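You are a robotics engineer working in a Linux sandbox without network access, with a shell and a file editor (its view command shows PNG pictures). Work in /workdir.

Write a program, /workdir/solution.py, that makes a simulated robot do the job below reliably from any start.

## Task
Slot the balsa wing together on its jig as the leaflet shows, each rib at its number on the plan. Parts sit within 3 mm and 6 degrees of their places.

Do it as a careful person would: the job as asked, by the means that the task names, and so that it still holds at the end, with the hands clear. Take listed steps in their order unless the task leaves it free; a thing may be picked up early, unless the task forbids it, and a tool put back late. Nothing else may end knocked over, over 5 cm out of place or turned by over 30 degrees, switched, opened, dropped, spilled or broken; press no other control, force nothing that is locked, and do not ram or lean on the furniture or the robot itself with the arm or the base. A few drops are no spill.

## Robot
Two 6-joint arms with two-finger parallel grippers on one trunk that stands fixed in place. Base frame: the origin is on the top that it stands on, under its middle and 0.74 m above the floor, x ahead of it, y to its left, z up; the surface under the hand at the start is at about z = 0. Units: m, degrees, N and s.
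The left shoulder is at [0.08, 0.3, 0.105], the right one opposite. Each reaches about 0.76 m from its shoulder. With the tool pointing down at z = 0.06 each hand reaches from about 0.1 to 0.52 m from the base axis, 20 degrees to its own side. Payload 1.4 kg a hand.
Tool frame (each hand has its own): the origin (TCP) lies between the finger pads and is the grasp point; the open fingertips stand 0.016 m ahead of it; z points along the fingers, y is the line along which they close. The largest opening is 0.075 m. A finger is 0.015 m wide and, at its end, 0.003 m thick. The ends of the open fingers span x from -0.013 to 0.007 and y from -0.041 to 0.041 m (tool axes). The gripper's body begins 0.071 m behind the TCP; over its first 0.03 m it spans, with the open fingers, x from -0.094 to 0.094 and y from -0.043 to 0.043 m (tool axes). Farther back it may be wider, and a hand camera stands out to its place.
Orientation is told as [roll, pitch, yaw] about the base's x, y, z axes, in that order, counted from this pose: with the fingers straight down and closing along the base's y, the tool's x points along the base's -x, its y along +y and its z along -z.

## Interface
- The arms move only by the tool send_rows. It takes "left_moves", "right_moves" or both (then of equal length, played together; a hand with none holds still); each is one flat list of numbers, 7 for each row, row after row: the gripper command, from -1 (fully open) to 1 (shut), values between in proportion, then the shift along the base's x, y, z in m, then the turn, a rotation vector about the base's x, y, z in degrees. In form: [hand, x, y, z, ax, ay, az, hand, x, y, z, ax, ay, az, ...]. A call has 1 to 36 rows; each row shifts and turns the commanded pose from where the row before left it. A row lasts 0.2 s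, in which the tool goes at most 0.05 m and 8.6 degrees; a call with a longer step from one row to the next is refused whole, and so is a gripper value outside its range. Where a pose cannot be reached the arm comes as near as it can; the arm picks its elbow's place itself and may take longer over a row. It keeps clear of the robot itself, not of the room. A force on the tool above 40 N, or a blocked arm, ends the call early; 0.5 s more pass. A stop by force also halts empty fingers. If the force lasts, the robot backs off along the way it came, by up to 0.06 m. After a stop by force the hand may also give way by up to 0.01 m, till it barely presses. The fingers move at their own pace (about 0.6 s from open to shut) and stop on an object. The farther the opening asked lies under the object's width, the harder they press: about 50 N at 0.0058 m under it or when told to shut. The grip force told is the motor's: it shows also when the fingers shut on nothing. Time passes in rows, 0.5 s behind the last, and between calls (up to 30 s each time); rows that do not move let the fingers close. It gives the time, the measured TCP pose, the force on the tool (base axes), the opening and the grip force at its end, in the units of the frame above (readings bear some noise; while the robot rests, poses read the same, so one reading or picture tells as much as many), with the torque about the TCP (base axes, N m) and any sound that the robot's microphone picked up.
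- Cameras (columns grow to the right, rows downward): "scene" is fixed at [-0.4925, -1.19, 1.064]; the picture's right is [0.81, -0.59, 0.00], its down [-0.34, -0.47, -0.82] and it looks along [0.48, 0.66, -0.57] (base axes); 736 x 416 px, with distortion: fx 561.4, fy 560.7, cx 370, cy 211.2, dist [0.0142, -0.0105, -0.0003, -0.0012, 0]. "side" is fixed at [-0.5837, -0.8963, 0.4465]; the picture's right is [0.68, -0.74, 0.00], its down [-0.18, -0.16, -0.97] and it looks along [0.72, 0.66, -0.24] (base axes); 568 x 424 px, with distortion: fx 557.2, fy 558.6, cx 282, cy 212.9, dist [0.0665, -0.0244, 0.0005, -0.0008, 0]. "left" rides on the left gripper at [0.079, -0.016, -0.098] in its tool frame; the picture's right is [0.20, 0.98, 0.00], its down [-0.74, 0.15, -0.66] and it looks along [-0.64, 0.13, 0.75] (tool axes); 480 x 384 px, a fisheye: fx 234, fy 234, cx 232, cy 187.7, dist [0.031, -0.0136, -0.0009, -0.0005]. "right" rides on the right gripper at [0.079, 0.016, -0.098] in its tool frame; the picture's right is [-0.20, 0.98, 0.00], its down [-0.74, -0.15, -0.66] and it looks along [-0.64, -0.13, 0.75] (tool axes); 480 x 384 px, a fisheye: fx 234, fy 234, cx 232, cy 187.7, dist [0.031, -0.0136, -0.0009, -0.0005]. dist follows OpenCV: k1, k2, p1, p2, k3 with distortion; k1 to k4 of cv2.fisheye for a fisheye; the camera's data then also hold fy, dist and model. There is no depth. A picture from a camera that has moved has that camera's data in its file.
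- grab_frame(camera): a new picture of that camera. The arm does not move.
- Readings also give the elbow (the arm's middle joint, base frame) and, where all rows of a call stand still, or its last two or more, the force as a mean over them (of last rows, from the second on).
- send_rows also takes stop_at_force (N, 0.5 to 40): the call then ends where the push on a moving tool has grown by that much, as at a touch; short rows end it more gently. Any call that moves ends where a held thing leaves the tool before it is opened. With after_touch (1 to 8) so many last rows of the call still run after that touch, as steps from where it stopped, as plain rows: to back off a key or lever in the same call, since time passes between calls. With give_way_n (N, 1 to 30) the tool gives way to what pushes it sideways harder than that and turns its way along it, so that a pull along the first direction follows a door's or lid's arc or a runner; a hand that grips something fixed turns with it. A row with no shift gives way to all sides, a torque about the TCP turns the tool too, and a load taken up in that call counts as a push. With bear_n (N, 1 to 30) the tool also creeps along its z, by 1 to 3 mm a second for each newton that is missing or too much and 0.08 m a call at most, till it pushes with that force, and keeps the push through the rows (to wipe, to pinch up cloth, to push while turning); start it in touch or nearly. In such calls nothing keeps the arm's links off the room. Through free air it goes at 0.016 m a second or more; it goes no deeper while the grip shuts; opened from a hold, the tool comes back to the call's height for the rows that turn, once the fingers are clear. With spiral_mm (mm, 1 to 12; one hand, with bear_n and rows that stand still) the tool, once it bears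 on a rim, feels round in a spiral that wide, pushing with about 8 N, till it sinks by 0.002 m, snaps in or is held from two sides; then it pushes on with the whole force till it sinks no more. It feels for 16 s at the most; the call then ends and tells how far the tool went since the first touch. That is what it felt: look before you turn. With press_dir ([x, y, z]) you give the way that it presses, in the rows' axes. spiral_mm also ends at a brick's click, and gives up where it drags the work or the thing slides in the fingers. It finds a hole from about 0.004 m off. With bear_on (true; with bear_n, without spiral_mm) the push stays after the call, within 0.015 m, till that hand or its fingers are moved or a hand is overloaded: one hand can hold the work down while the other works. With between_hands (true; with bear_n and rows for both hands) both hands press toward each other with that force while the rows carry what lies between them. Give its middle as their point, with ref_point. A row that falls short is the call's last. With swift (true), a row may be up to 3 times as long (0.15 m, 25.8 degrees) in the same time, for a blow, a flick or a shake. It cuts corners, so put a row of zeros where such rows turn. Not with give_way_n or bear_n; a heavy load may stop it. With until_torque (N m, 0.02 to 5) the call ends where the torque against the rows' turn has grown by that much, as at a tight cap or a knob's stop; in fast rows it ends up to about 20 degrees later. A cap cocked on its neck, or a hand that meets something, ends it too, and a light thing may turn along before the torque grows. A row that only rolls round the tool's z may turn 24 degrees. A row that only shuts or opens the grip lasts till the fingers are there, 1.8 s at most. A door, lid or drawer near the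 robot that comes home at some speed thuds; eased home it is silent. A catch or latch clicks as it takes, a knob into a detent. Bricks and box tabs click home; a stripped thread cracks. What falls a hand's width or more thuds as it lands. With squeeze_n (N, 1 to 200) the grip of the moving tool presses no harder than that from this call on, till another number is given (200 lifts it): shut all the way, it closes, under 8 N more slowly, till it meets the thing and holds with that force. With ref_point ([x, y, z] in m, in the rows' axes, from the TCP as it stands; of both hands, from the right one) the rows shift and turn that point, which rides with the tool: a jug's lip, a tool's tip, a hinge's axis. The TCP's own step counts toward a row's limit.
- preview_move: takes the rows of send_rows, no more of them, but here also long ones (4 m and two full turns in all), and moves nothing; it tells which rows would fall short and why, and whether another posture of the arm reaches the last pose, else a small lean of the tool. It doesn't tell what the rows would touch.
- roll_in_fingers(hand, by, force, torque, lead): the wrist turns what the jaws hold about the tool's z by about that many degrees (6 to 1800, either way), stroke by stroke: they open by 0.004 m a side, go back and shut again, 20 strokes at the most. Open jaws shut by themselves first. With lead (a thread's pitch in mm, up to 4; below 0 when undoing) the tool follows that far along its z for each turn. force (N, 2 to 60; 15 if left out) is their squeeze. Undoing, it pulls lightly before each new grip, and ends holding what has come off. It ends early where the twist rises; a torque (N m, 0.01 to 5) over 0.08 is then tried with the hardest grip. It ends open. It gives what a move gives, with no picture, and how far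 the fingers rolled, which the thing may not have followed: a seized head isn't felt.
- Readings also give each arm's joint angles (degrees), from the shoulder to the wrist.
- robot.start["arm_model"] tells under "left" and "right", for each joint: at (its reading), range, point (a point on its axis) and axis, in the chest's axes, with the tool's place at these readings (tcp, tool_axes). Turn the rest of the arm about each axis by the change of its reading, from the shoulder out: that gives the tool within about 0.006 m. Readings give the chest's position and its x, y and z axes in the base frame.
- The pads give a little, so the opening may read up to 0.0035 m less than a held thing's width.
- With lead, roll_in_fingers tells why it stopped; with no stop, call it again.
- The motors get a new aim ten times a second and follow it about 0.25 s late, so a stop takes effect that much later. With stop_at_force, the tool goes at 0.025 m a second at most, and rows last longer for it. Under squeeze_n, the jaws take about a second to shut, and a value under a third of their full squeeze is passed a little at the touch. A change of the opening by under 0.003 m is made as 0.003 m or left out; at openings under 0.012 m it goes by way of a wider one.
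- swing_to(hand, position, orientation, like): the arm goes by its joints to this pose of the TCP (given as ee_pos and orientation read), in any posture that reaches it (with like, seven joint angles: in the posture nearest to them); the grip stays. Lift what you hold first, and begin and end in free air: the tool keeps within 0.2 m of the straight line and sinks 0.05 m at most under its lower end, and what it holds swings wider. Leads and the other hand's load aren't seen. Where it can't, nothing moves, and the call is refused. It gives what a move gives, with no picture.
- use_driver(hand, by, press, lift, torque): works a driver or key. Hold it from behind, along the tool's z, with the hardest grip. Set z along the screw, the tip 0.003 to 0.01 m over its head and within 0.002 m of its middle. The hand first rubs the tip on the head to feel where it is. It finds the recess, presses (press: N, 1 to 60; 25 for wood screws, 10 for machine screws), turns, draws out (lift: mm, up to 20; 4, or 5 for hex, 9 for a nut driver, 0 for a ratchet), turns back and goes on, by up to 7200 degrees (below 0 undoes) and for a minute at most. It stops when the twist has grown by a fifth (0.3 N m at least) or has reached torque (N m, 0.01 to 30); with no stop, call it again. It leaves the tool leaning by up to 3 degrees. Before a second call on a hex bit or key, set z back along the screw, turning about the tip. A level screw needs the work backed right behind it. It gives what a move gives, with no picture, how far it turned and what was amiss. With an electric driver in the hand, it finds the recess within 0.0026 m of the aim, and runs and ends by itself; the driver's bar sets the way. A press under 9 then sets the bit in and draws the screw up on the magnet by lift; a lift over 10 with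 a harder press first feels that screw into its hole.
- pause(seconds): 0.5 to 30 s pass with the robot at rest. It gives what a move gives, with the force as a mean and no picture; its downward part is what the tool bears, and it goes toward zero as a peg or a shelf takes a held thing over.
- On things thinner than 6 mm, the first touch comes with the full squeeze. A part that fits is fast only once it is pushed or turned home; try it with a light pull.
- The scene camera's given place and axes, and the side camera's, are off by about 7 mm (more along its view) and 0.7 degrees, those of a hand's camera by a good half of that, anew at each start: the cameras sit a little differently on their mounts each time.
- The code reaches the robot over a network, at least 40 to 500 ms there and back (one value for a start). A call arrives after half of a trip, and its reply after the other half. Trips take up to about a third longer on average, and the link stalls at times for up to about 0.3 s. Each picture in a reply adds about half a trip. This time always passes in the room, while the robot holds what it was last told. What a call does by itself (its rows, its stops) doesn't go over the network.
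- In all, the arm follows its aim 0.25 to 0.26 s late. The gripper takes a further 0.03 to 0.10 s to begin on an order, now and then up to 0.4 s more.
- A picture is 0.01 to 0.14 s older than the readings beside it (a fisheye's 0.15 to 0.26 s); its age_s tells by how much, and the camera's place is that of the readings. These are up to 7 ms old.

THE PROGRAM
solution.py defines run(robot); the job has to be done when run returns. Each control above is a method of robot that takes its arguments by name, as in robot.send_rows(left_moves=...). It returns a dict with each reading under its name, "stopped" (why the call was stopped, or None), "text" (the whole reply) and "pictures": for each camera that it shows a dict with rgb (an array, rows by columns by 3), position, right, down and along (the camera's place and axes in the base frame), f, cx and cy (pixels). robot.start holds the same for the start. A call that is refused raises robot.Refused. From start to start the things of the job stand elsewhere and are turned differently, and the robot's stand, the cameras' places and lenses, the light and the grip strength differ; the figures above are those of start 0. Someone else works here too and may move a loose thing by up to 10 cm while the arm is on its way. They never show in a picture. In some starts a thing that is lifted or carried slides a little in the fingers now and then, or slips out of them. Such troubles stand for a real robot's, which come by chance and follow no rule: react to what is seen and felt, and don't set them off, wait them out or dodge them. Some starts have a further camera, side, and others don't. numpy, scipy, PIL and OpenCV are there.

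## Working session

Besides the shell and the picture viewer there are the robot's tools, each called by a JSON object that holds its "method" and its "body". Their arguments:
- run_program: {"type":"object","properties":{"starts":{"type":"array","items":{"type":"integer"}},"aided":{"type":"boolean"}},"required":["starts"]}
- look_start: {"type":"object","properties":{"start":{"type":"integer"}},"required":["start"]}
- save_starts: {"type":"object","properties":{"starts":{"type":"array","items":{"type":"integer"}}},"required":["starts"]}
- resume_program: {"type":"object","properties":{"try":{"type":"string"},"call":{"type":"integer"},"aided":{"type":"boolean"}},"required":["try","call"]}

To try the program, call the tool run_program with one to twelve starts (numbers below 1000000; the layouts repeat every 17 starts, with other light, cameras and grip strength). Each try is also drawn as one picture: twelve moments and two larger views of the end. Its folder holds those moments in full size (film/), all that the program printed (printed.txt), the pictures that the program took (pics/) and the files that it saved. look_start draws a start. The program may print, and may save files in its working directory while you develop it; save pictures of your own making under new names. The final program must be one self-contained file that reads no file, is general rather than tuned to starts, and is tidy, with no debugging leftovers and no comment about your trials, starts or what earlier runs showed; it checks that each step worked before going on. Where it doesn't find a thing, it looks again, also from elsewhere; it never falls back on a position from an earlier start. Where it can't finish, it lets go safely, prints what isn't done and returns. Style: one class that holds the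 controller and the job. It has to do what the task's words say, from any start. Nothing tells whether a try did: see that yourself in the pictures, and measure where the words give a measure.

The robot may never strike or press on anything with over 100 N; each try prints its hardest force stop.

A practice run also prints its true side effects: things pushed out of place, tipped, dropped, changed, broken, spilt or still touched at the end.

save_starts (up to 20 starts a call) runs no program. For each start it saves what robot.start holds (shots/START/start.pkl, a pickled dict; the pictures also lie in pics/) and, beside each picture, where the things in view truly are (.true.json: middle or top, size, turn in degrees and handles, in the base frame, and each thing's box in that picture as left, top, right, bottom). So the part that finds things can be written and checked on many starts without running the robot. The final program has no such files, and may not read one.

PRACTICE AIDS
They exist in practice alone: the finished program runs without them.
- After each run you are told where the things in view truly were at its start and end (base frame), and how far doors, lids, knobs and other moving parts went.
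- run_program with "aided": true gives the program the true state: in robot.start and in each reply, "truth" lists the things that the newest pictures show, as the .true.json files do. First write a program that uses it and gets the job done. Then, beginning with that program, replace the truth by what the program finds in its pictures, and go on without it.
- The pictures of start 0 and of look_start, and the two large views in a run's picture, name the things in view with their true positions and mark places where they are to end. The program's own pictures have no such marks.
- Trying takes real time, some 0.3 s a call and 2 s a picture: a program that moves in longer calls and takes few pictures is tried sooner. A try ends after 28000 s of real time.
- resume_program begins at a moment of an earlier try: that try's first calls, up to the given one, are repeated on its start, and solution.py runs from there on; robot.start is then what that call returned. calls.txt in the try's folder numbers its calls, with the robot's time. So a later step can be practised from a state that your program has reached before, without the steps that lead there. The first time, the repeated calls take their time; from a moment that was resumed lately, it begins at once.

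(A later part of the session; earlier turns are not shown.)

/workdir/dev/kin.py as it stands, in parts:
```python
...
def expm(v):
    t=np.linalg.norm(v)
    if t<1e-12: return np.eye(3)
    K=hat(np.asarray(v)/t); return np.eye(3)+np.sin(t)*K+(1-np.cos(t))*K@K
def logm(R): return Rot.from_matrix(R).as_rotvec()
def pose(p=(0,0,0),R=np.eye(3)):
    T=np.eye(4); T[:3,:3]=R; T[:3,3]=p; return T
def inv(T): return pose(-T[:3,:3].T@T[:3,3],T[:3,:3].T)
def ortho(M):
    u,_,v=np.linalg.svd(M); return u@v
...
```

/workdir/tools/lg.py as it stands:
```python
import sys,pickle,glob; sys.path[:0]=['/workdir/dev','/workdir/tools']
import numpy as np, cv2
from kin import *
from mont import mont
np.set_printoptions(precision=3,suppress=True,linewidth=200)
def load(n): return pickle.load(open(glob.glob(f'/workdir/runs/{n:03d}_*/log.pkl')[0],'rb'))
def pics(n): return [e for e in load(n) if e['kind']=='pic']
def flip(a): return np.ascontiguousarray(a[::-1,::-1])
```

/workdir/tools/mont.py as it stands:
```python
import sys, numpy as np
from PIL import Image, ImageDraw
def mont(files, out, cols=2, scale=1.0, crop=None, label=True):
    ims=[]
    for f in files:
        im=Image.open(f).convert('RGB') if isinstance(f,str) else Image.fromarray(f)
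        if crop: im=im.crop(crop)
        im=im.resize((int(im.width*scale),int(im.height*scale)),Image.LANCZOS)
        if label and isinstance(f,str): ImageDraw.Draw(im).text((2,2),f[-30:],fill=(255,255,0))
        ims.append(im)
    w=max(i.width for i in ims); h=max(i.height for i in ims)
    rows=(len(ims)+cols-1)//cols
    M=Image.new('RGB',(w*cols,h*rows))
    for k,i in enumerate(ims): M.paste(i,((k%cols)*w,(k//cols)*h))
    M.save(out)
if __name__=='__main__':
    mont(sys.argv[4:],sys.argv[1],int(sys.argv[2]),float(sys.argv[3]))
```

View /workdir/v/a.png

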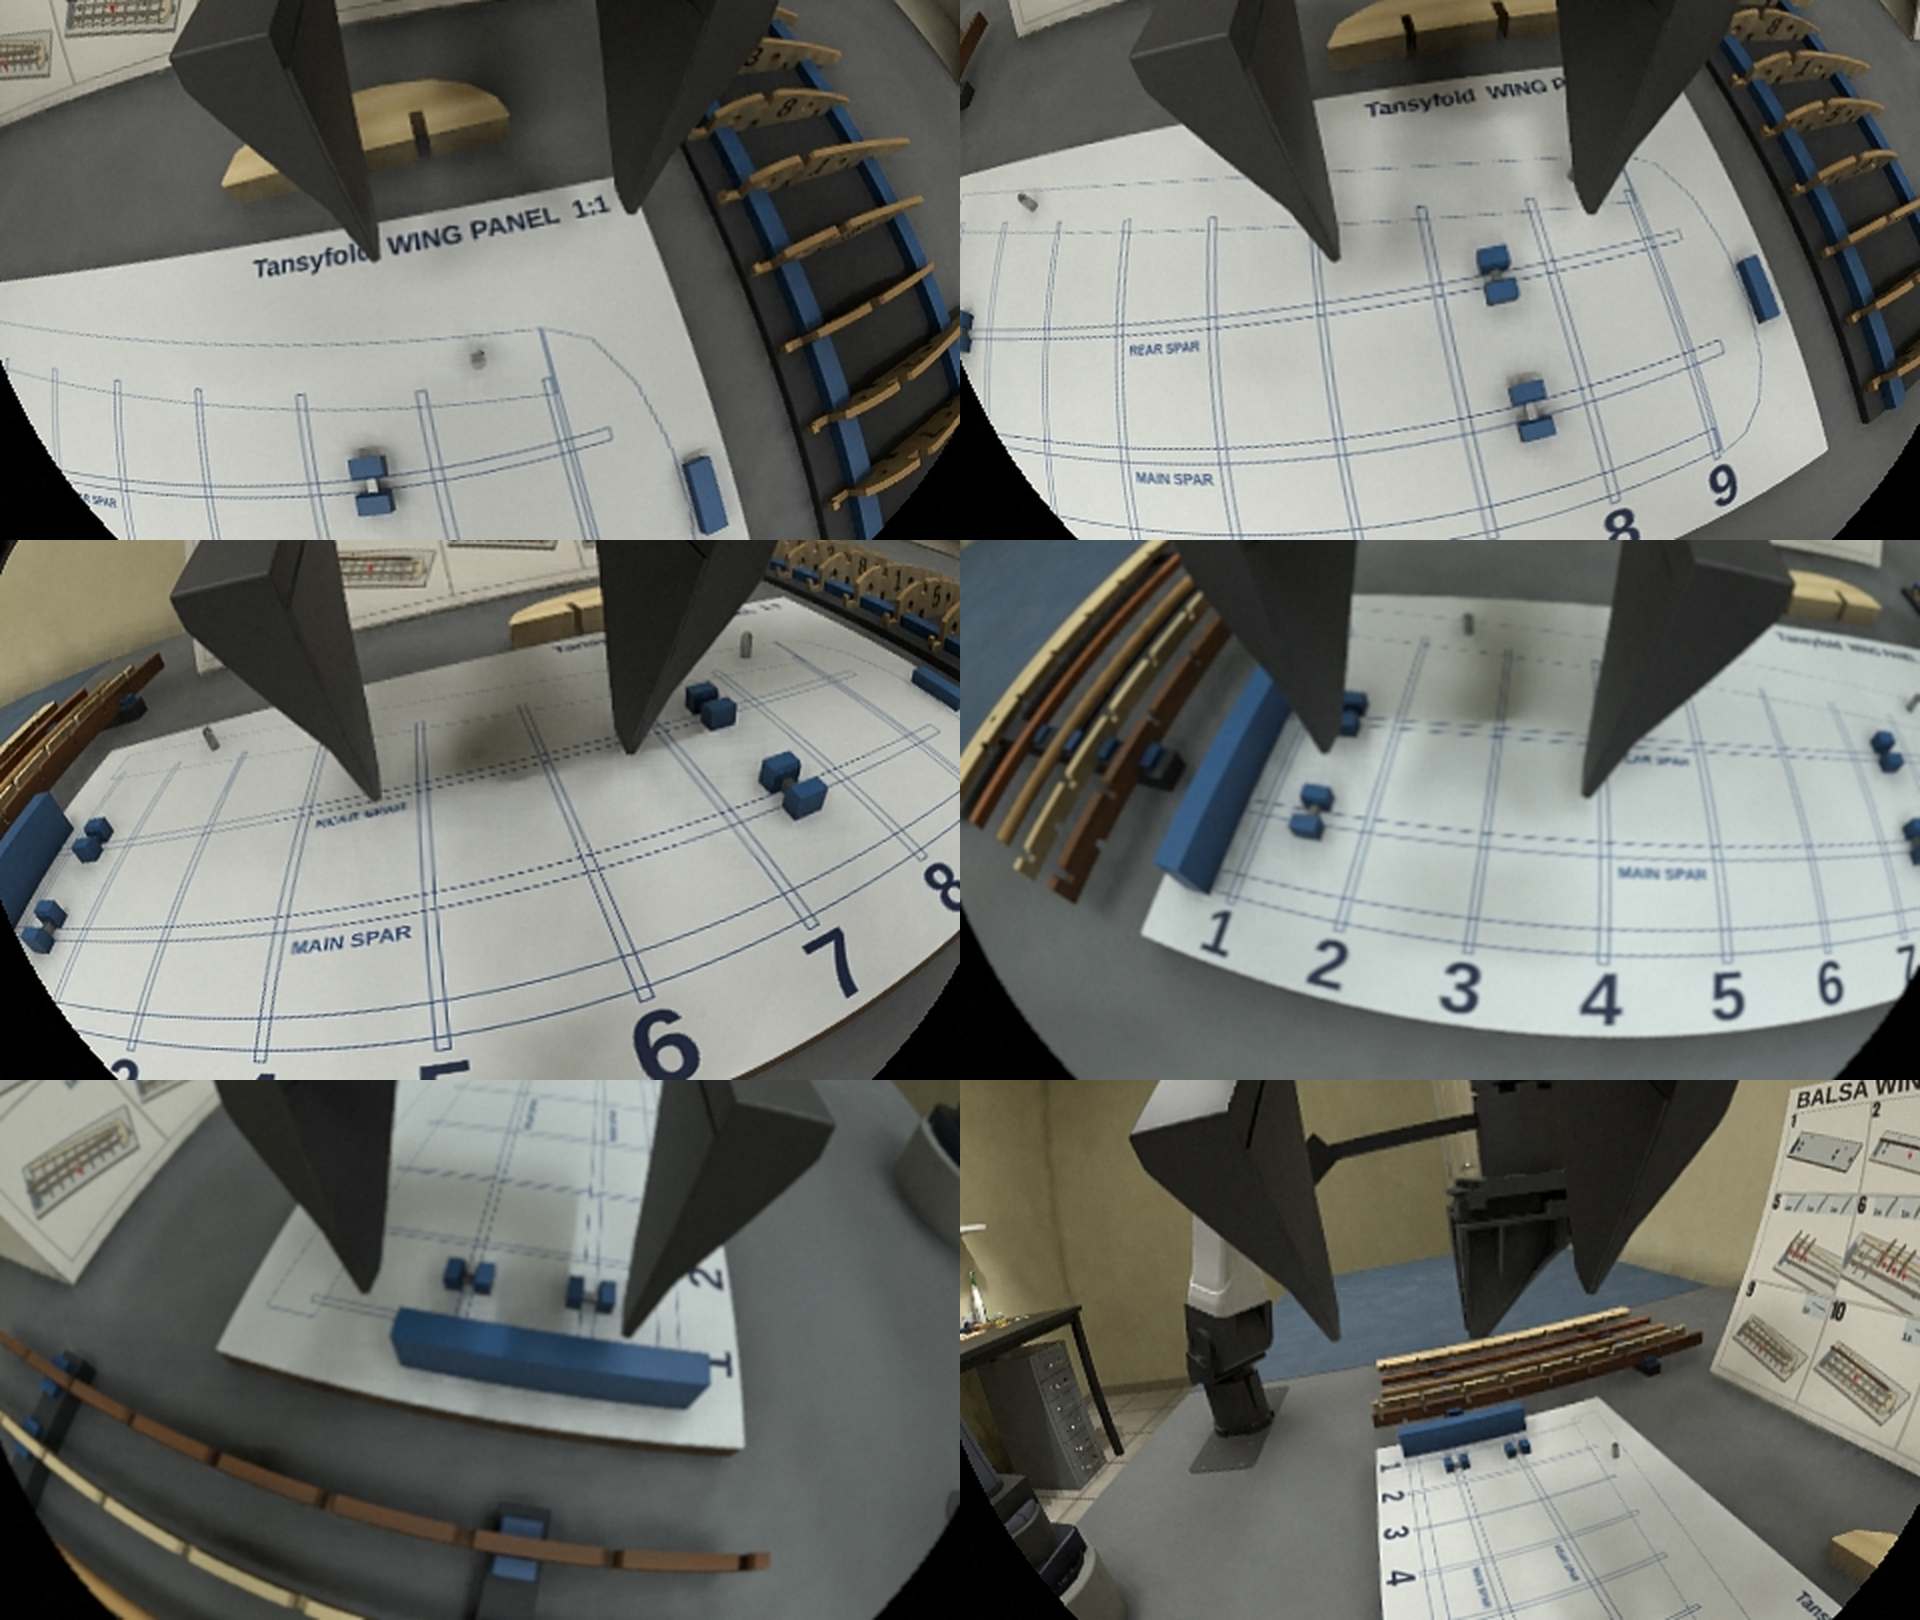

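View /workdir/v/b.png

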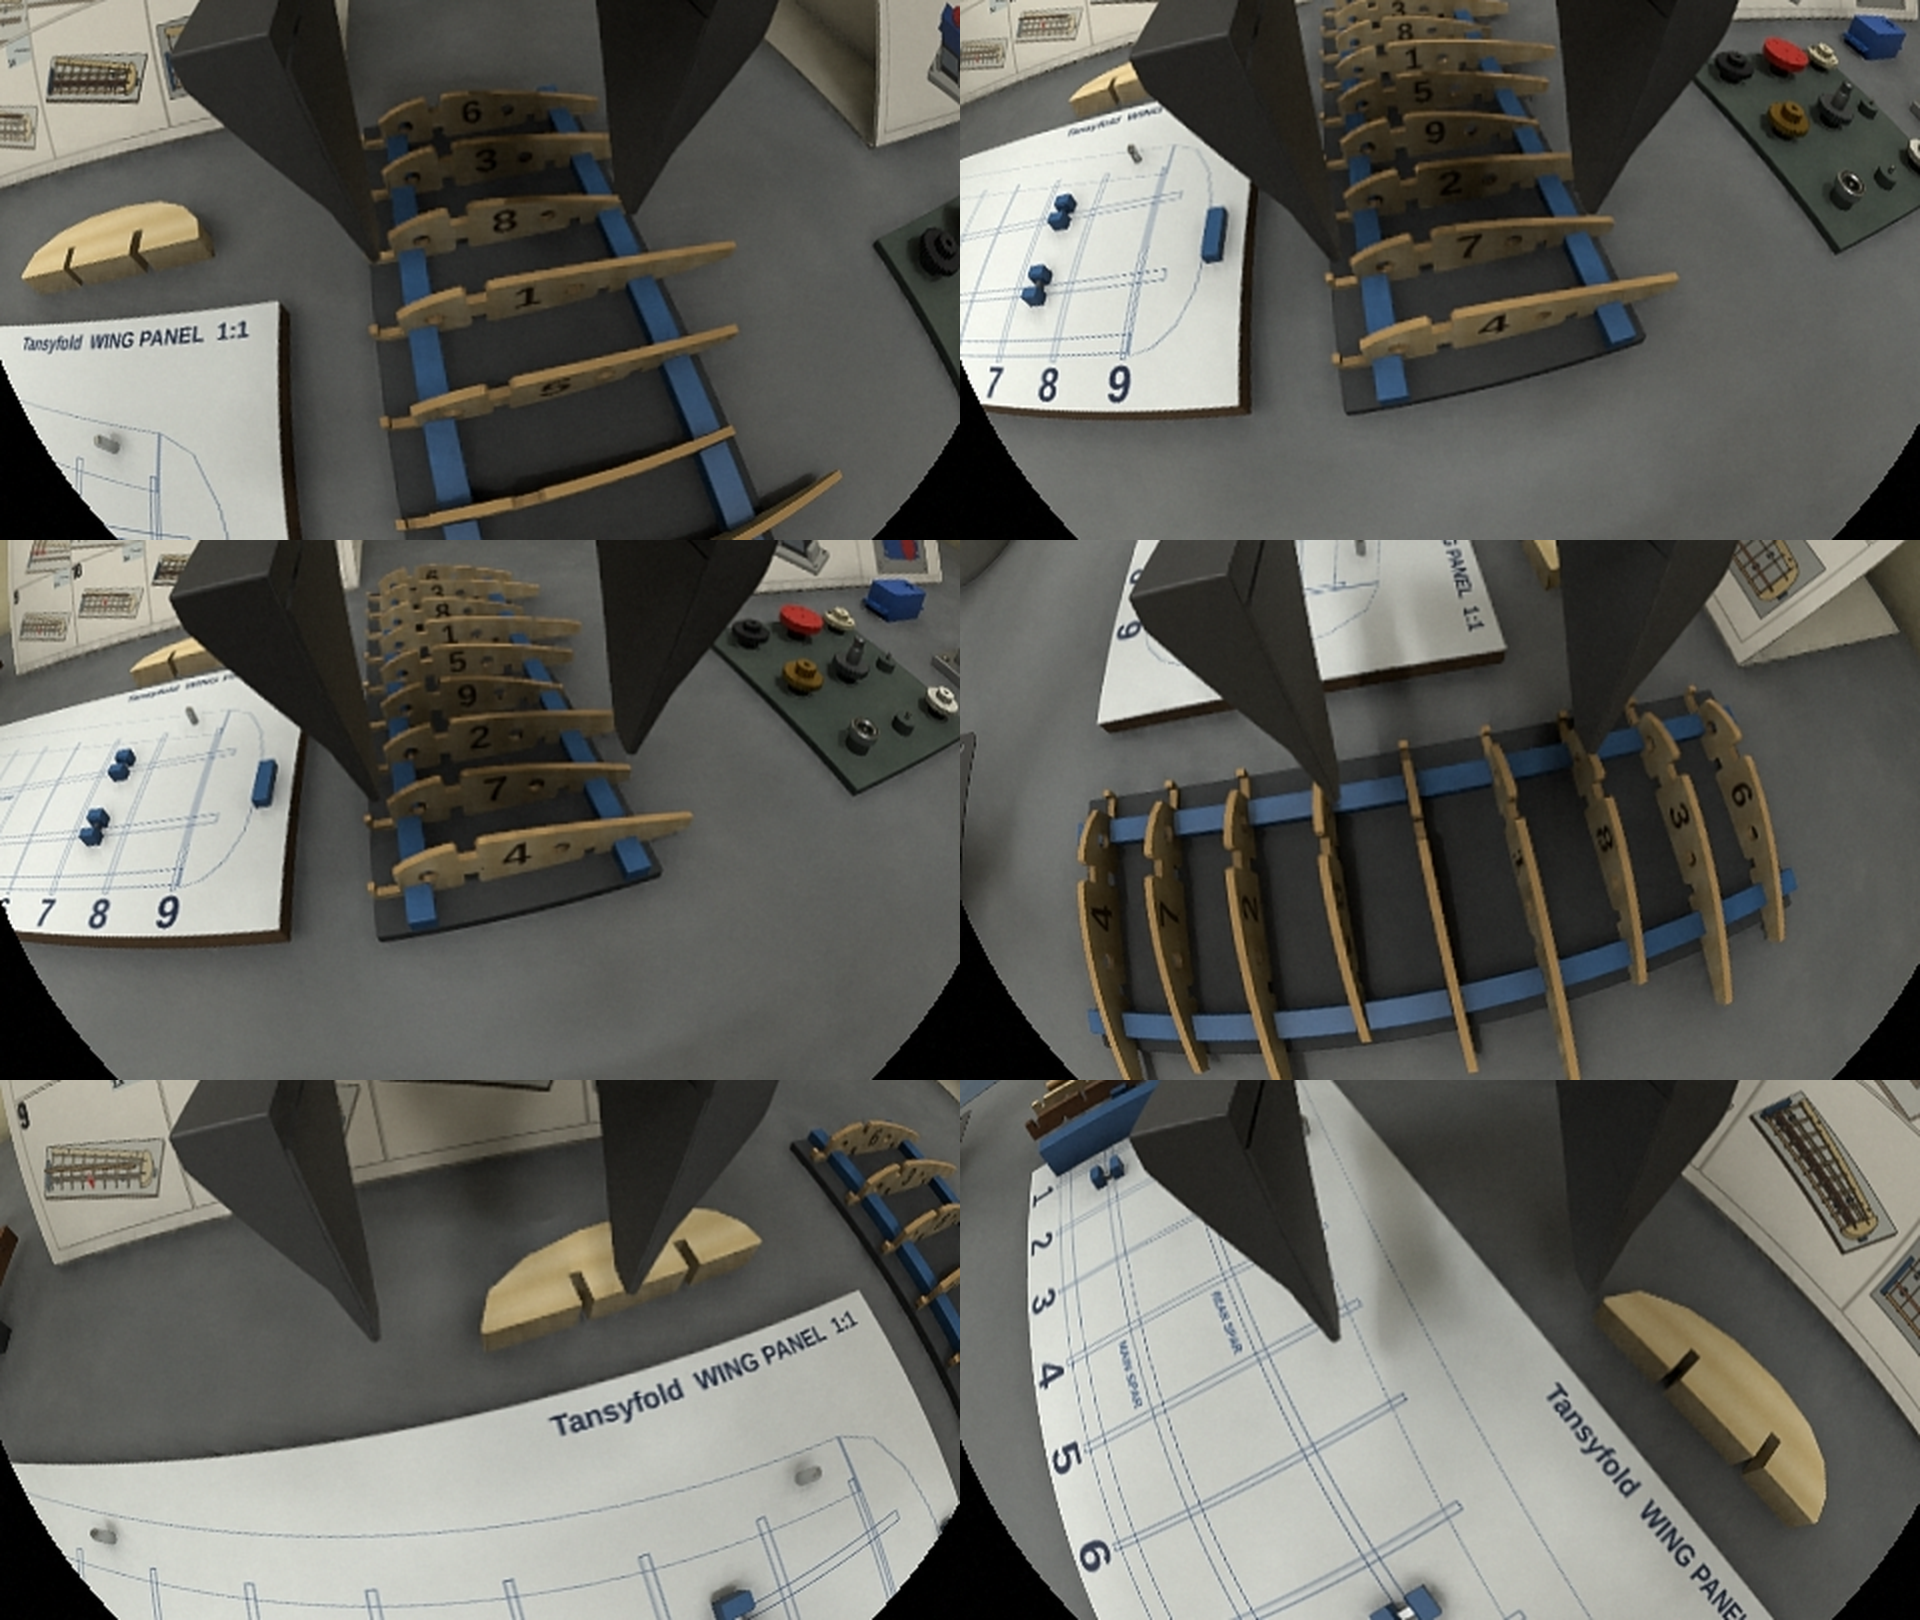

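```bash
cd /workdir; python3 - <<'E'
import sys; sys.path.insert(0,'tools')
from lg import *
P=pics(3)
mont([flip(P[i]['pic']['rgb'][:270]) for i in (31,32,37,38,41,45)],'v/a.png',2,2)
mont([flip(P[i]['pic']['rgb'][:330]) for i in (64,66,68,69,70,71)],'v/b.png',3,1.3)
E
```

```text
(no output)
```

View /workdir/v/a.png

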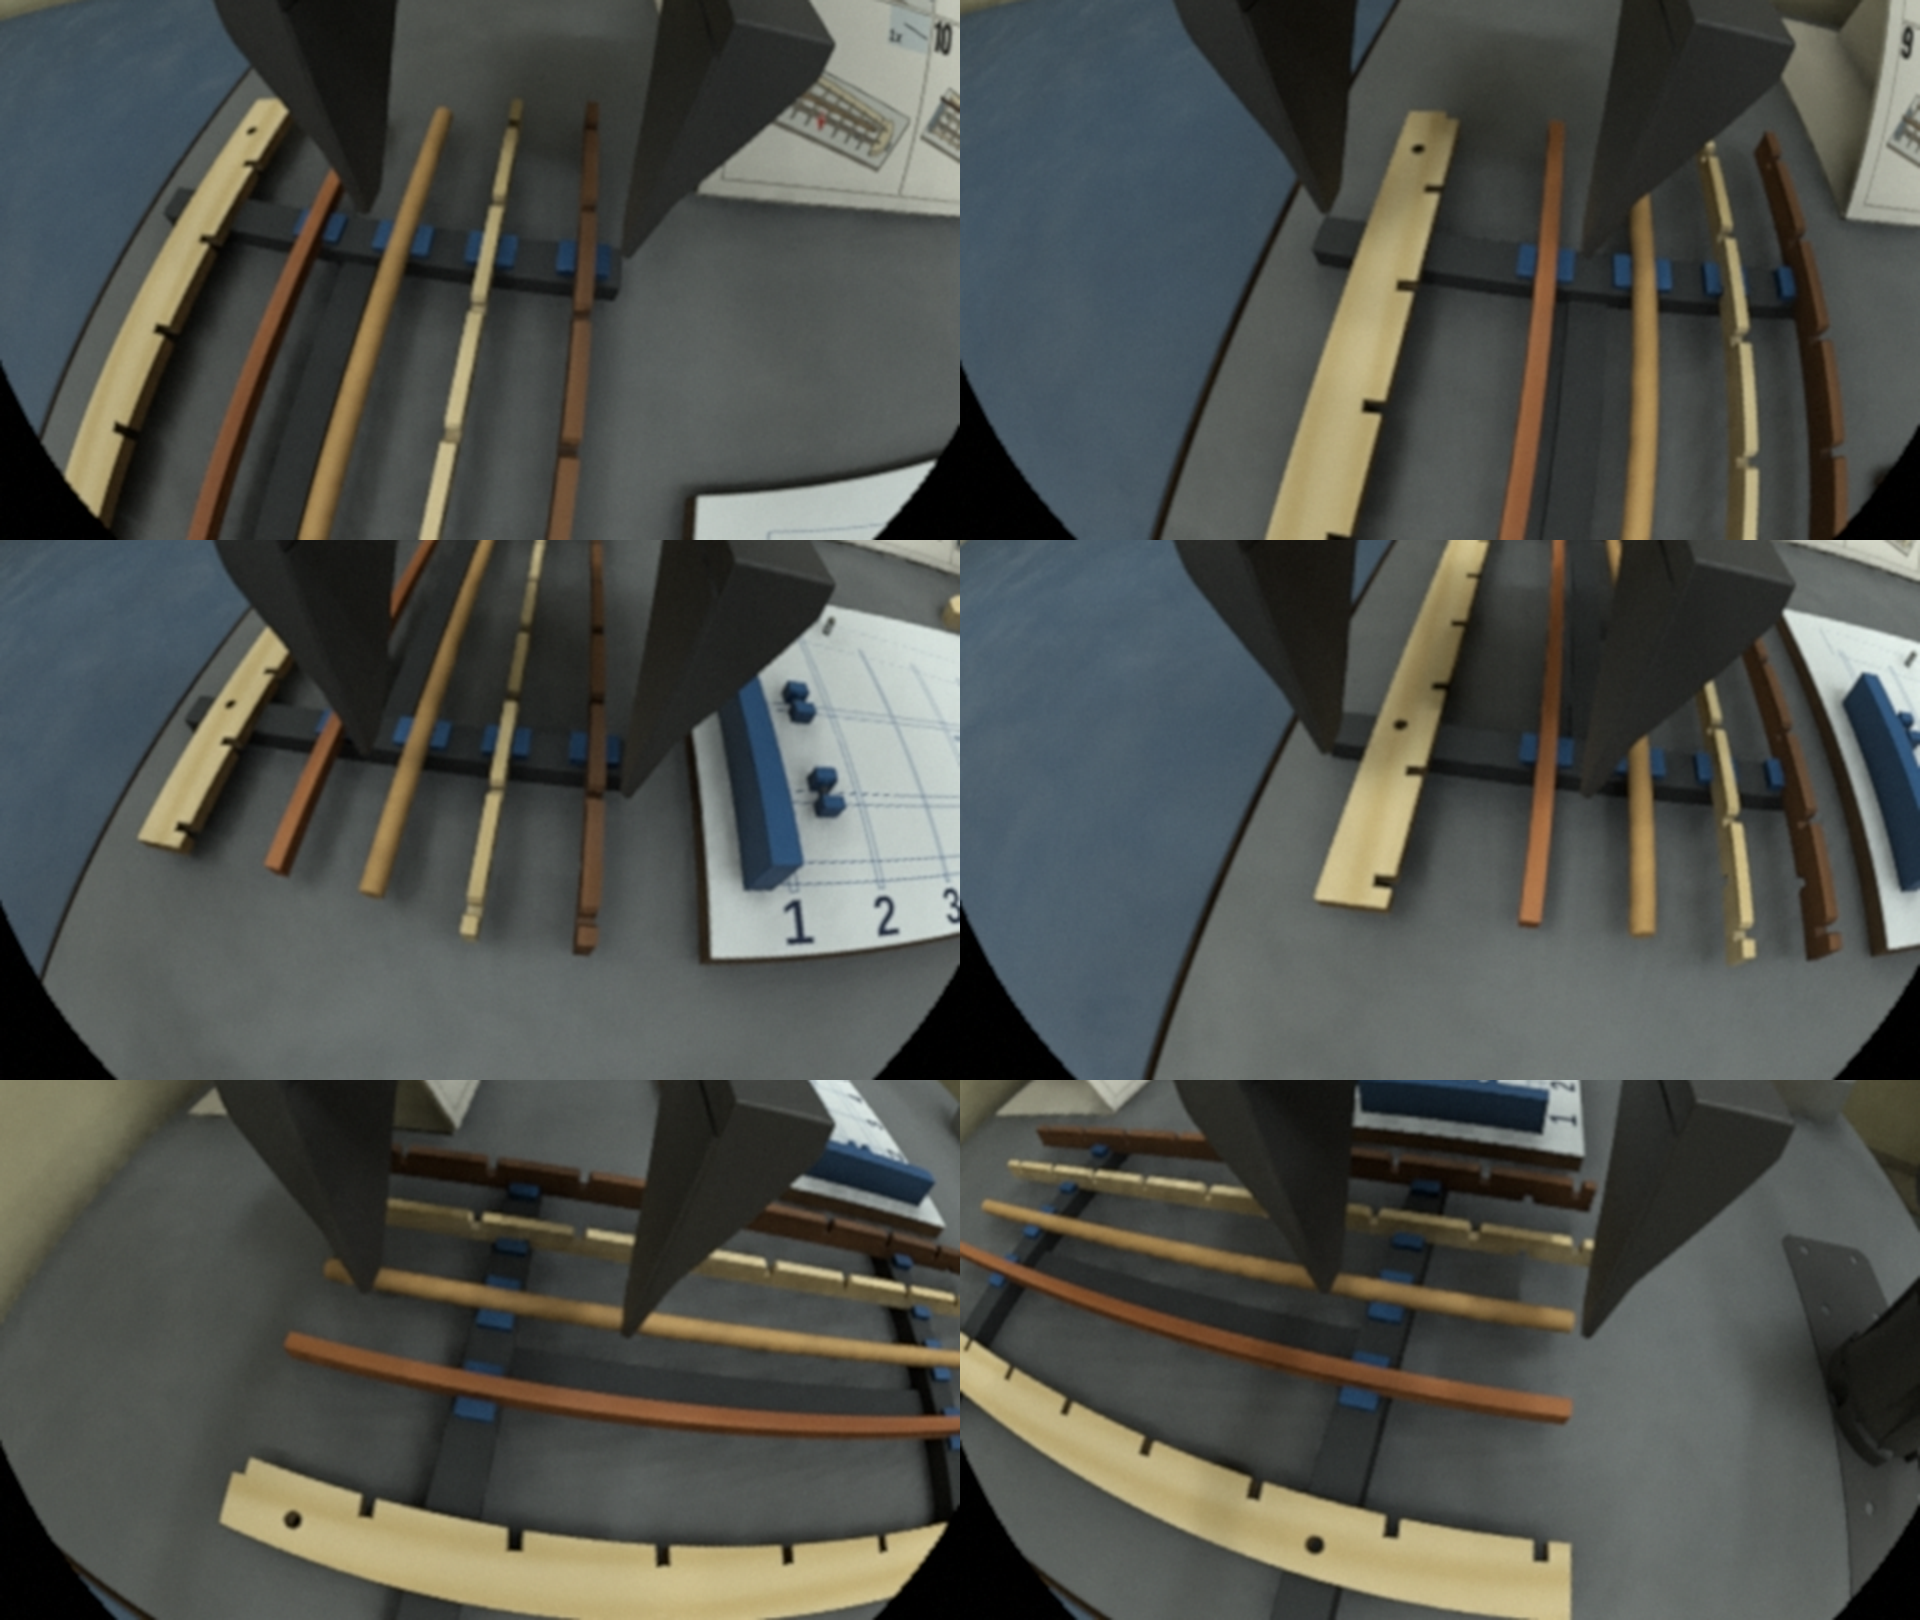

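View /workdir/v/b.png

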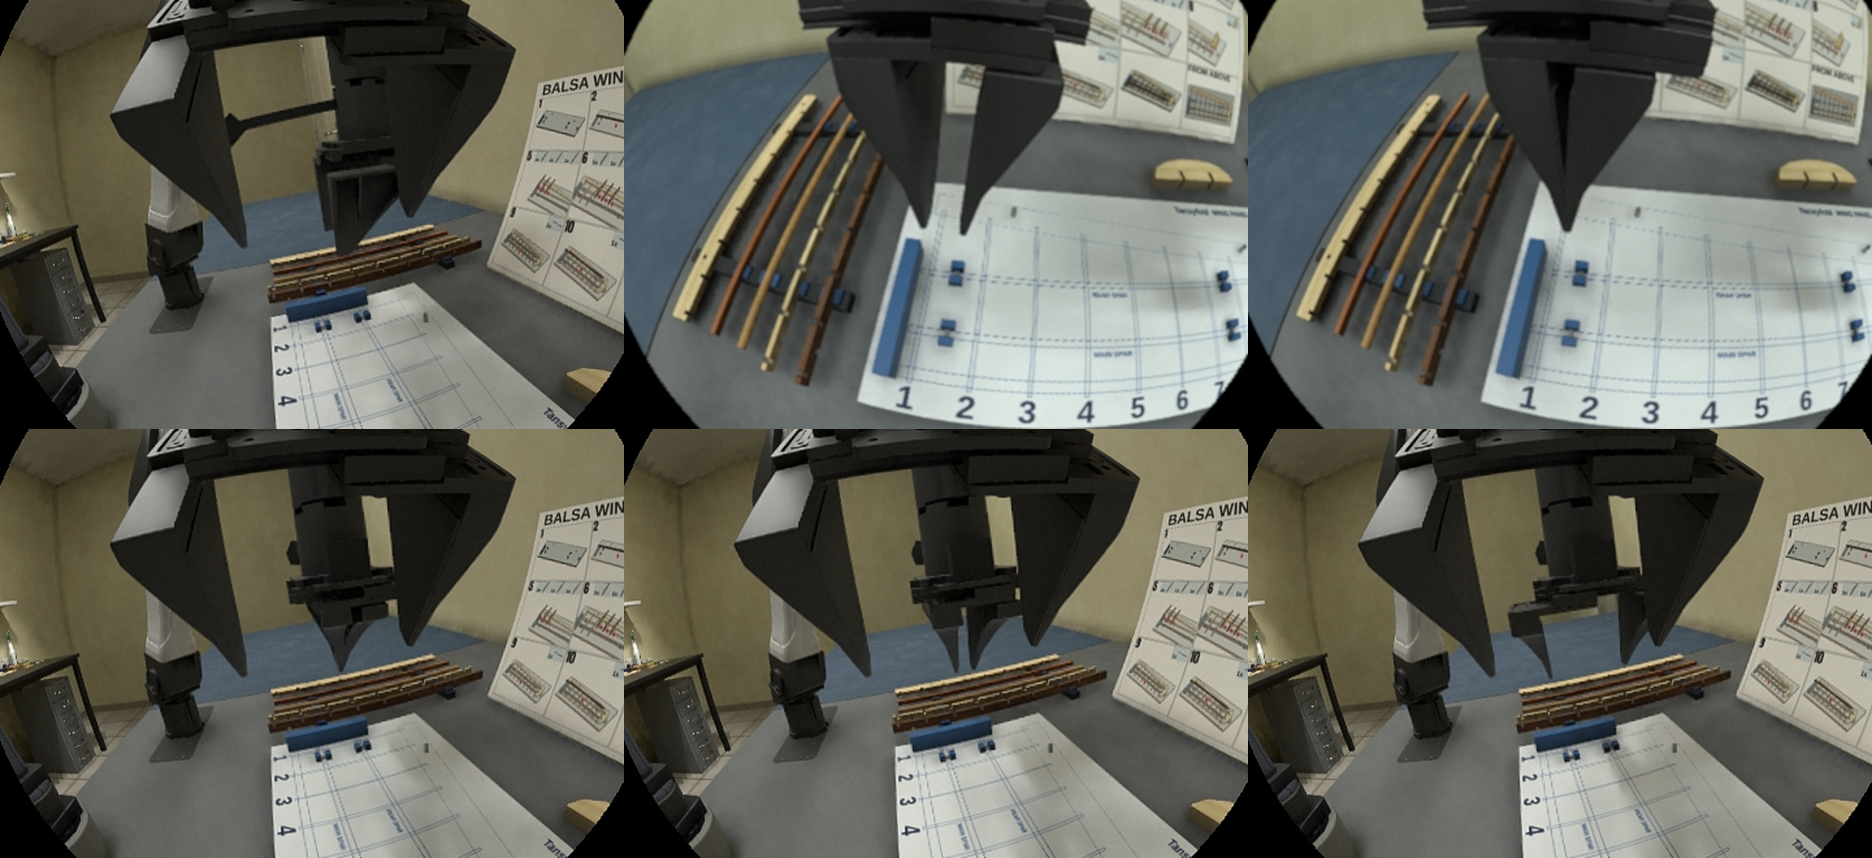

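```bash
cd /workdir; which gcc cc g++; cat > dev/cam.py <<'E'
import numpy as np, cv2
from kin import *
class Lens:
    def __init__(s,p):
        s.f=np.array([p['f'],p.get('fy',p['f'])],float); s.c=np.array([p['cx'],p['cy']],float); s.k=np.array(p['dist'],float)[:4]
        s.h,s.w=p['rgb'].shape[:2]
    def td(s,t):
        t2=t*t; k=s.k; return t*(1+t2*(k[0]+t2*(k[1]+t2*(k[2]+t2*k[3]))))
    def project(s,P):
        r=np.hypot(P[...,0],P[...,1])+1e-12; t=np.minimum(np.arctan2(r,P[...,2]),1.5)
        return P[...,:2]*(s.td(t)/r)[...,None]*s.f+s.c
    def rays(s,uv):
        d=(np.asarray(uv,float)-s.c)/s.f; r=np.linalg.norm(d,axis=-1)+1e-12
        tt=np.linspace(0,1.5,600); t=np.interp(r,s.td(tt),tt)
        return np.concatenate([d*(np.sin(t)/r)[...,None],np.cos(t)[...,None]],-1)
def campose(p): return pose(p['position'],ortho(np.array([p['right'],p['down'],p['along']]).T))
def apply(T,P): return P@T[:3,:3].T+T[:3,3]
def rectify(p,T,o,ex,ey,w,h,lens=None,interp=cv2.INTER_CUBIC):
    j,i=np.meshgrid(np.arange(w),np.arange(h)); P=np.array(o)+j[...,None]*np.array(ex)+i[...,None]*np.array(ey)
    uv=(lens or Lens(p)).project(apply(inv(T),P)).astype(np.float32)
    return cv2.remap(p['rgb'],uv[...,0],uv[...,1],interp),uv
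E
python3 - <<'E'
import sys; sys.path.insert(0,'tools')
from lg import *
from cam import *
P=pics(3)
ims=[]
for i in (30,14,63,52):
    p=P[i]['pic']; im,_=rectify(p,campose(p),[0.46,0.24,0.012],[0,-0.0005,0],[-0.0005,0,0],960,600); ims.append(im)
mont(ims,'v/a.png',2,1)
E
```

```text
which: no gcc in (/usr/local/sbin:/usr/local/bin:/usr/sbin:/usr/bin:/sbin:/bin)
which: no cc in (/usr/local/sbin:/usr/local/bin:/usr/sbin:/usr/bin:/sbin:/bin)
which: no g++ in (/usr/local/sbin:/usr/local/bin:/usr/sbin:/usr/bin:/sbin:/bin)
```

View /workdir/v/a.png

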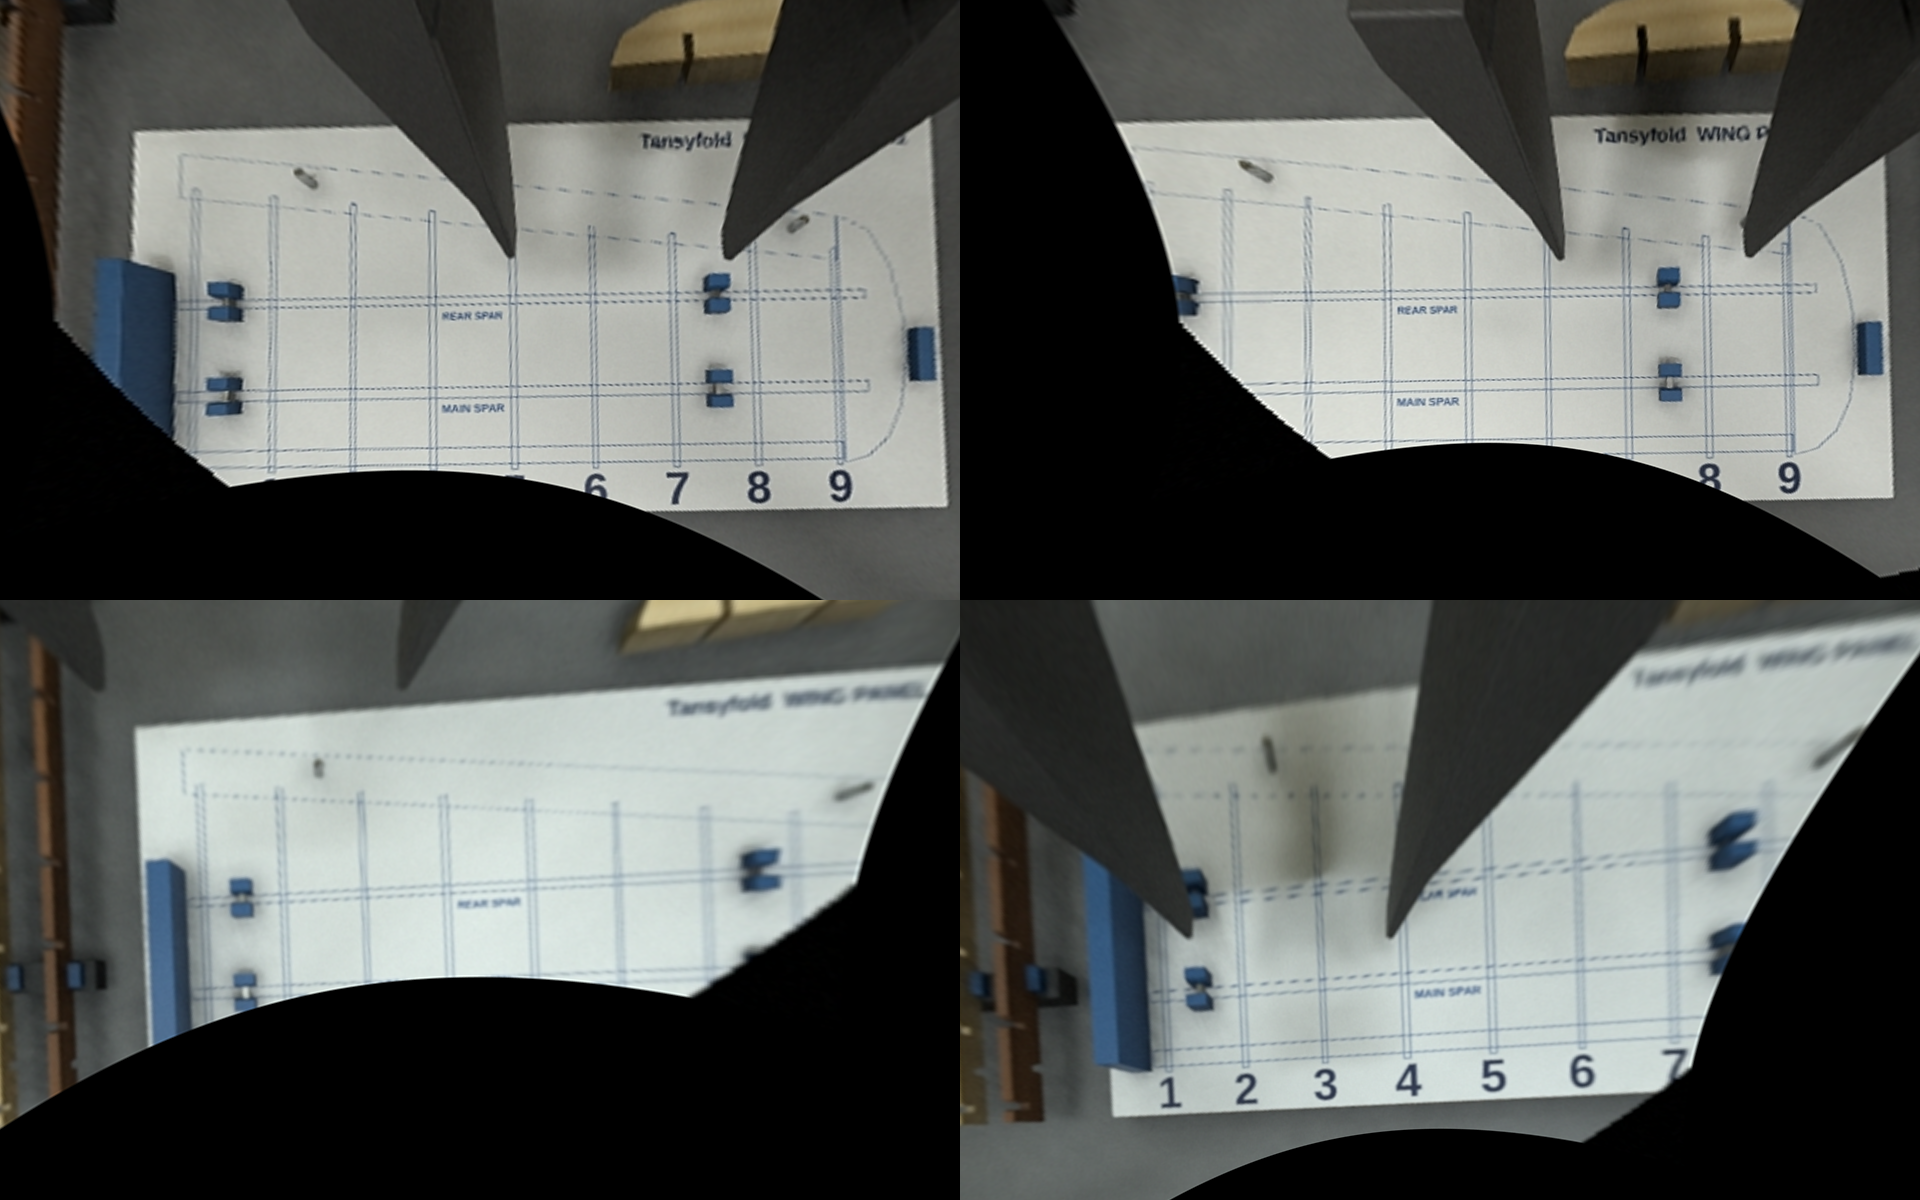

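```bash
cd /workdir; cat > dev/plan0.py <<'E'
import numpy as np, cv2
from cam import *
from scipy.optimize import least_squares
# jig frame (mm): origin on main spar line at rib 5, z=0 on the table
G0=dict(bx0=-55,bx1=135,by0=-210,by1=190,xr=46,ms=2.5,rs=2,rw=1.5,le1=-32,le9=-32,ler=4,te1=98,te9=62,tew=22)
def lines(g):
    Z=12; L=[]
    c=[(g['bx0'],g['by0']),(g['bx1'],g['by0']),(g['bx1'],g['by1']),(g['bx0'],g['by1'])]
    for i in range(4): L.append((c[i],c[(i+1)%4],0))
    for k in range(9):
        y=160-40*k
        for s in(-1,1): L.append(((-25,y+s*g['rw']),(95-4.5*k,y+s*g['rw']),1))
    for s in(-1,1):
        L.append(((s*g['ms'],160),(s*g['ms'],-170),1)); L.append(((g['xr']+s*g['rs'],160),(g['xr']+s*g['rs'],-170),1))
        L.append(((g['le1']+s*g['ler'],160),(g['le9']+s*g['ler'],-160),1))
    L.append(((g['te1'],160),(g['te9'],-160),1)); L.append(((g['te1']+g['tew'],160),(g['te9']+g['tew'],-160),1))
    A=np.array([[*a,Z] for a,b,k in L])/1e3;B=np.array([[*b,Z] for a,b,k in L])/1e3
    return A,B,np.array([k for a,b,k in L])
A,B,KIND=lines(G0)
IDX=[];TT=[]
for i in range(len(A)):
    n=int(np.linalg.norm(B[i]-A[i])/0.005); IDX+=[i]*n; TT+=list((np.arange(n)+.5)/n)
IDX=np.array(IDX);TT=np.array(TT)
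def pts(g):
    A,B,_=lines(g); d=(B-A)[IDX]; return A[IDX]+d*TT[:,None],d/np.linalg.norm(d,axis=1)[:,None]
def search(p,T,g,rng,kinds):
    lens=Lens(p); P,D=pts(g); Ti=inv(T)
    uv=lens.project(apply(Ti,P)); t=lens.project(apply(Ti,P+D*1e-3))-uv; t/=np.linalg.norm(t,axis=1)[:,None]+1e-9
    n=np.c_[t[:,1],-t[:,0]]
    im=cv2.GaussianBlur(p['rgb'].astype(np.float32),(0,0),0.6)
    ss=np.arange(-rng-3,rng+3.01,0.5); tt=np.arange(-3,3.1,1)
    q=(uv[:,None,None]+n[:,None,None]*ss[None,:,None,None]+t[:,None,None]*tt[None,None,:,None]).astype(np.float32)
    pr=cv2.remap(im,q[...,0].reshape(len(P),-1),q[...,1].reshape(len(P),-1),cv2.INTER_CUBIC).reshape(len(P),len(ss),len(tt),3).mean(2)
    r=pr[...,0]; white=np.percentile(p['rgb'].min(2),97)
    k=KIND[IDX]; m=len(ss)
    a,b,c=r[:,2:m-10],r[:,10:m-2],r[:,6:m-6]
    edge=(r[:,8:m-4]-r[:,4:m-8])/white*((r[:,12:]>0.6*white)&(r[:,:-12]<0.7*r[:,12:])&(pr[:,:-12].max(2)>12))
    ridge=((a+b)/2-c)/white*((np.minimum(r[:,12:],r[:,:-12])>0.6*white)&(np.abs(a-b)<0.08*white))
    sc=np.where(k[:,None]==0,edge,ridge); j=sc.argmax(1); ii=np.arange(len(P)); jj=np.clip(j,1,sc.shape[1]-2)
    y0,y1,y2=sc[ii,jj-1],sc[ii,jj],sc[ii,jj+1]
    off=ss[6:m-6][jj]+0.25*(y0-y2)/np.minimum(y0-2*y1+y2,-1e-9)
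    ok=(j==jj)&(y1>np.where(k==0,0.1,0.025))&(y0>0)&(y2>0)&np.isin(k,kinds)&(np.linalg.norm(uv-lens.c,axis=1)<240)&(uv.min(1)>5)&(uv[:,0]<lens.w-5)
    return np.nonzero(ok)[0],(uv+n*off[:,None])[ok],n[ok]
def bump(T,x): return T@pose(x[:3],expm(x[3:]))
def fit(p,T,g,sched=((30,[0]),(12,[0]),(5,[0]),(3,[0]),(2,[0,1]),(1.5,[0,1]))):
    lens=Lens(p); P,_=pts(g); T0=T
    for rng,kinds in sched:
        i,uv,n=search(p,T,g,rng,kinds)
        def res(x):
            Tn=bump(T,x); D=inv(T0)@Tn
            return np.r_[((lens.project(apply(inv(Tn),P[i]))-uv)*n).sum(1),D[:3,3]/0.01,logm(D[:3,:3])/0.05]
        r=least_squares(res,np.zeros(6),loss='soft_l1',f_scale=rng/6,x_scale=[.001]*3+[.01]*3)
        r=least_squares(res,r.x,loss='cauchy',f_scale=max(.3,rng/10),x_scale=[.001]*3+[.01]*3); T=bump(T,r.x)
    return T,(i,uv,n),r.fun[:-6]
E
cat > /tmp/a.py <<'E'
import sys; sys.path.insert(0,'/workdir/tools')
from lg import *
from plan0 import *
P=pics(3); J=pose([0.265,-0.02,0]); out={}
for i,e in enumerate(P):
    if e['tag'] not in('jig','tip'): continue
    p=e['pic']; T0=inv(J)@campose(p); T,m,r=fit(p,T0,G0); out[i]=T
    print(i,e['cam'][0],len(r),(KIND[IDX[m[0]]]==0).sum(),round(np.median(abs(r)),2),(T[:3,3]-T0[:3,3])*1e3,np.degrees(logm(T[:3,:3]@T0[:3,:3].T)))
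pickle.dump(out,open('/tmp/T3.pkl','wb'))
ims=[]
for i in (30,14,63,52):
    p=P[i]['pic']; im,_=rectify(p,out[i],[0.15,0.22,0.012],[0,-0.0005,0],[-0.0005,0,0],900,440)
    for a,b in zip(A,B): cv2.line(im,(int((0.22-a[1])*2000),int((0.15-a[0])*2000)),(int((0.22-b[1])*2000),int((0.15-b[0])*2000)),(255,0,0),1) if i in(14,63) else 0
    ims.append(im)
mont(ims,'/workdir/v/a.png',2,1)
E
python3 /tmp/a.py
```

```text
10 r 181 86 0.16 [ 2.432 -4.153 -1.478] [-0.271  0.179 -1.134]
11 r 150 76 0.06 [ 0.092 -1.318  0.399] [ 0.165 -0.093 -1.113]
12 r 141 73 0.1 [-6.058 -2.387  0.865] [ 0.802 -2.199 -0.979]
13 r 165 89 0.06 [-3.778  0.119 -2.092] [-1.013 -0.692 -0.884]
14 r 167 81 0.13 [-0.995 -5.945 -3.127] [-0.416 -0.365 -1.03 ]
15 r 176 116 0.07 [ 1.005 -6.546 -3.386] [-0.007 -0.632 -0.89 ]
16 r 203 115 0.03 [19.312 10.374 16.684] [ 0.461  5.59  -0.844]
17 r 149 86 0.07 [ 28.471  80.136 -25.458] [-10.616   2.56   -9.088]
18 r 112 82 0.03 [-3.498  0.247 -2.121] [-0.8   -0.868 -1.678]
19 r 102 85 0.02 [-2.211  0.089 -1.28 ] [-1.271  0.84  -1.98 ]
20 r 188 108 0.05 [-6.884 23.966 -4.51 ] [ 0.323 -0.186 -1.543]
21 r 144 89 0.09 [ -4.869 -10.019  -4.842] [-1.221 -0.52  -0.683]
22 r 183 124 0.11 [-6.422 -3.361 -1.989] [ 0.552  0.004 -1.642]
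23 r 202 83 0.07 [-2.    -0.19   0.163] [ 0.856  0.993 -0.937]
24 r 89 57 0.06 [  0.737 -31.156  -2.881] [6.397 2.038 3.242]
25 r 145 52 0.27 [-7.787  7.514 -6.403] [ 2.771 -0.526  1.303]
26 r 111 70 0.03 [-30.986  41.883 -20.71 ] [ 0.568 -6.894 -0.983]
27 r 193 78 0.17 [-22.504  47.798 -10.91 ] [ 0.219 -6.149 -0.774]
28 r 109 68 0.19 [10.642  8.998 23.815] [ 0.531  4.395 -2.065]
29 r 163 71 0.35 [ -9.296 -16.197   1.271] [ 1.958 -0.985  0.748]
30 r 380 96 0.12 [-3.985 -8.009 -1.482] [ 0.525 -1.337 -0.861]
47 l 211 97 0.16 [ 4.608 -7.906 -3.554] [ 3.814  1.585 -2.616]
48 l 209 55 0.21 [ 2.662 -5.758 -2.491] [ 1.642  2.018 -2.322]
49 l 51 49 0.02 [-1.86  -6.176 -6.004] [ 1.705  0.068 -2.449]
50 l 141 75 0.1 [-5.805  0.252 -2.936] [ 1.281 -1.012 -3.297]
51 l 274 57 0.18 [-2.955 -3.642 -5.754] [ 3.236  0.065 -2.394]
52 l 173 84 0.14 [ -6.516  22.151 -35.08 ] [ 3.888 -6.475 -2.153]
53 l 300 120 0.07 [11.858 -8.261 -1.73 ] [ 3.36   1.922 -2.455]
54 l 298 84 0.37 [-0.797 -0.487 -3.271] [ 2.299 -0.093 -2.793]
55 l 250 71 0.41 [-22.783  -0.458 -24.642] [-6.616 -5.908  1.242]
56 l 337 115 0.25 [ 12.944 -13.62   -0.3  ] [ 2.701  2.001 -2.178]
57 l 261 125 0.11 [ -1.627 -19.671   0.509] [ 2.804 -1.66  -2.078]
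58 l 49 49 0.06 [ -29.416  140.596 -140.859] [-23.667  -2.154   2.595]
59 l 255 131 0.15 [  5.364 -19.43   -4.362] [ 2.738 -0.35  -2.159]
60 l 415 151 0.32 [  1.93  -10.355  -1.77 ] [ 2.947  0.079 -1.645]
61 l 354 63 0.13 [-0.327 -2.614 -1.671] [ 4.475  1.441 -1.709]
62 l 128 62 0.1 [-5.499  0.471 -7.38 ] [ 2.763 -1.    -2.36 ]
63 l 142 88 0.05 [-17.934  91.284  -1.552] [-15.659  -3.618 -15.116]
```

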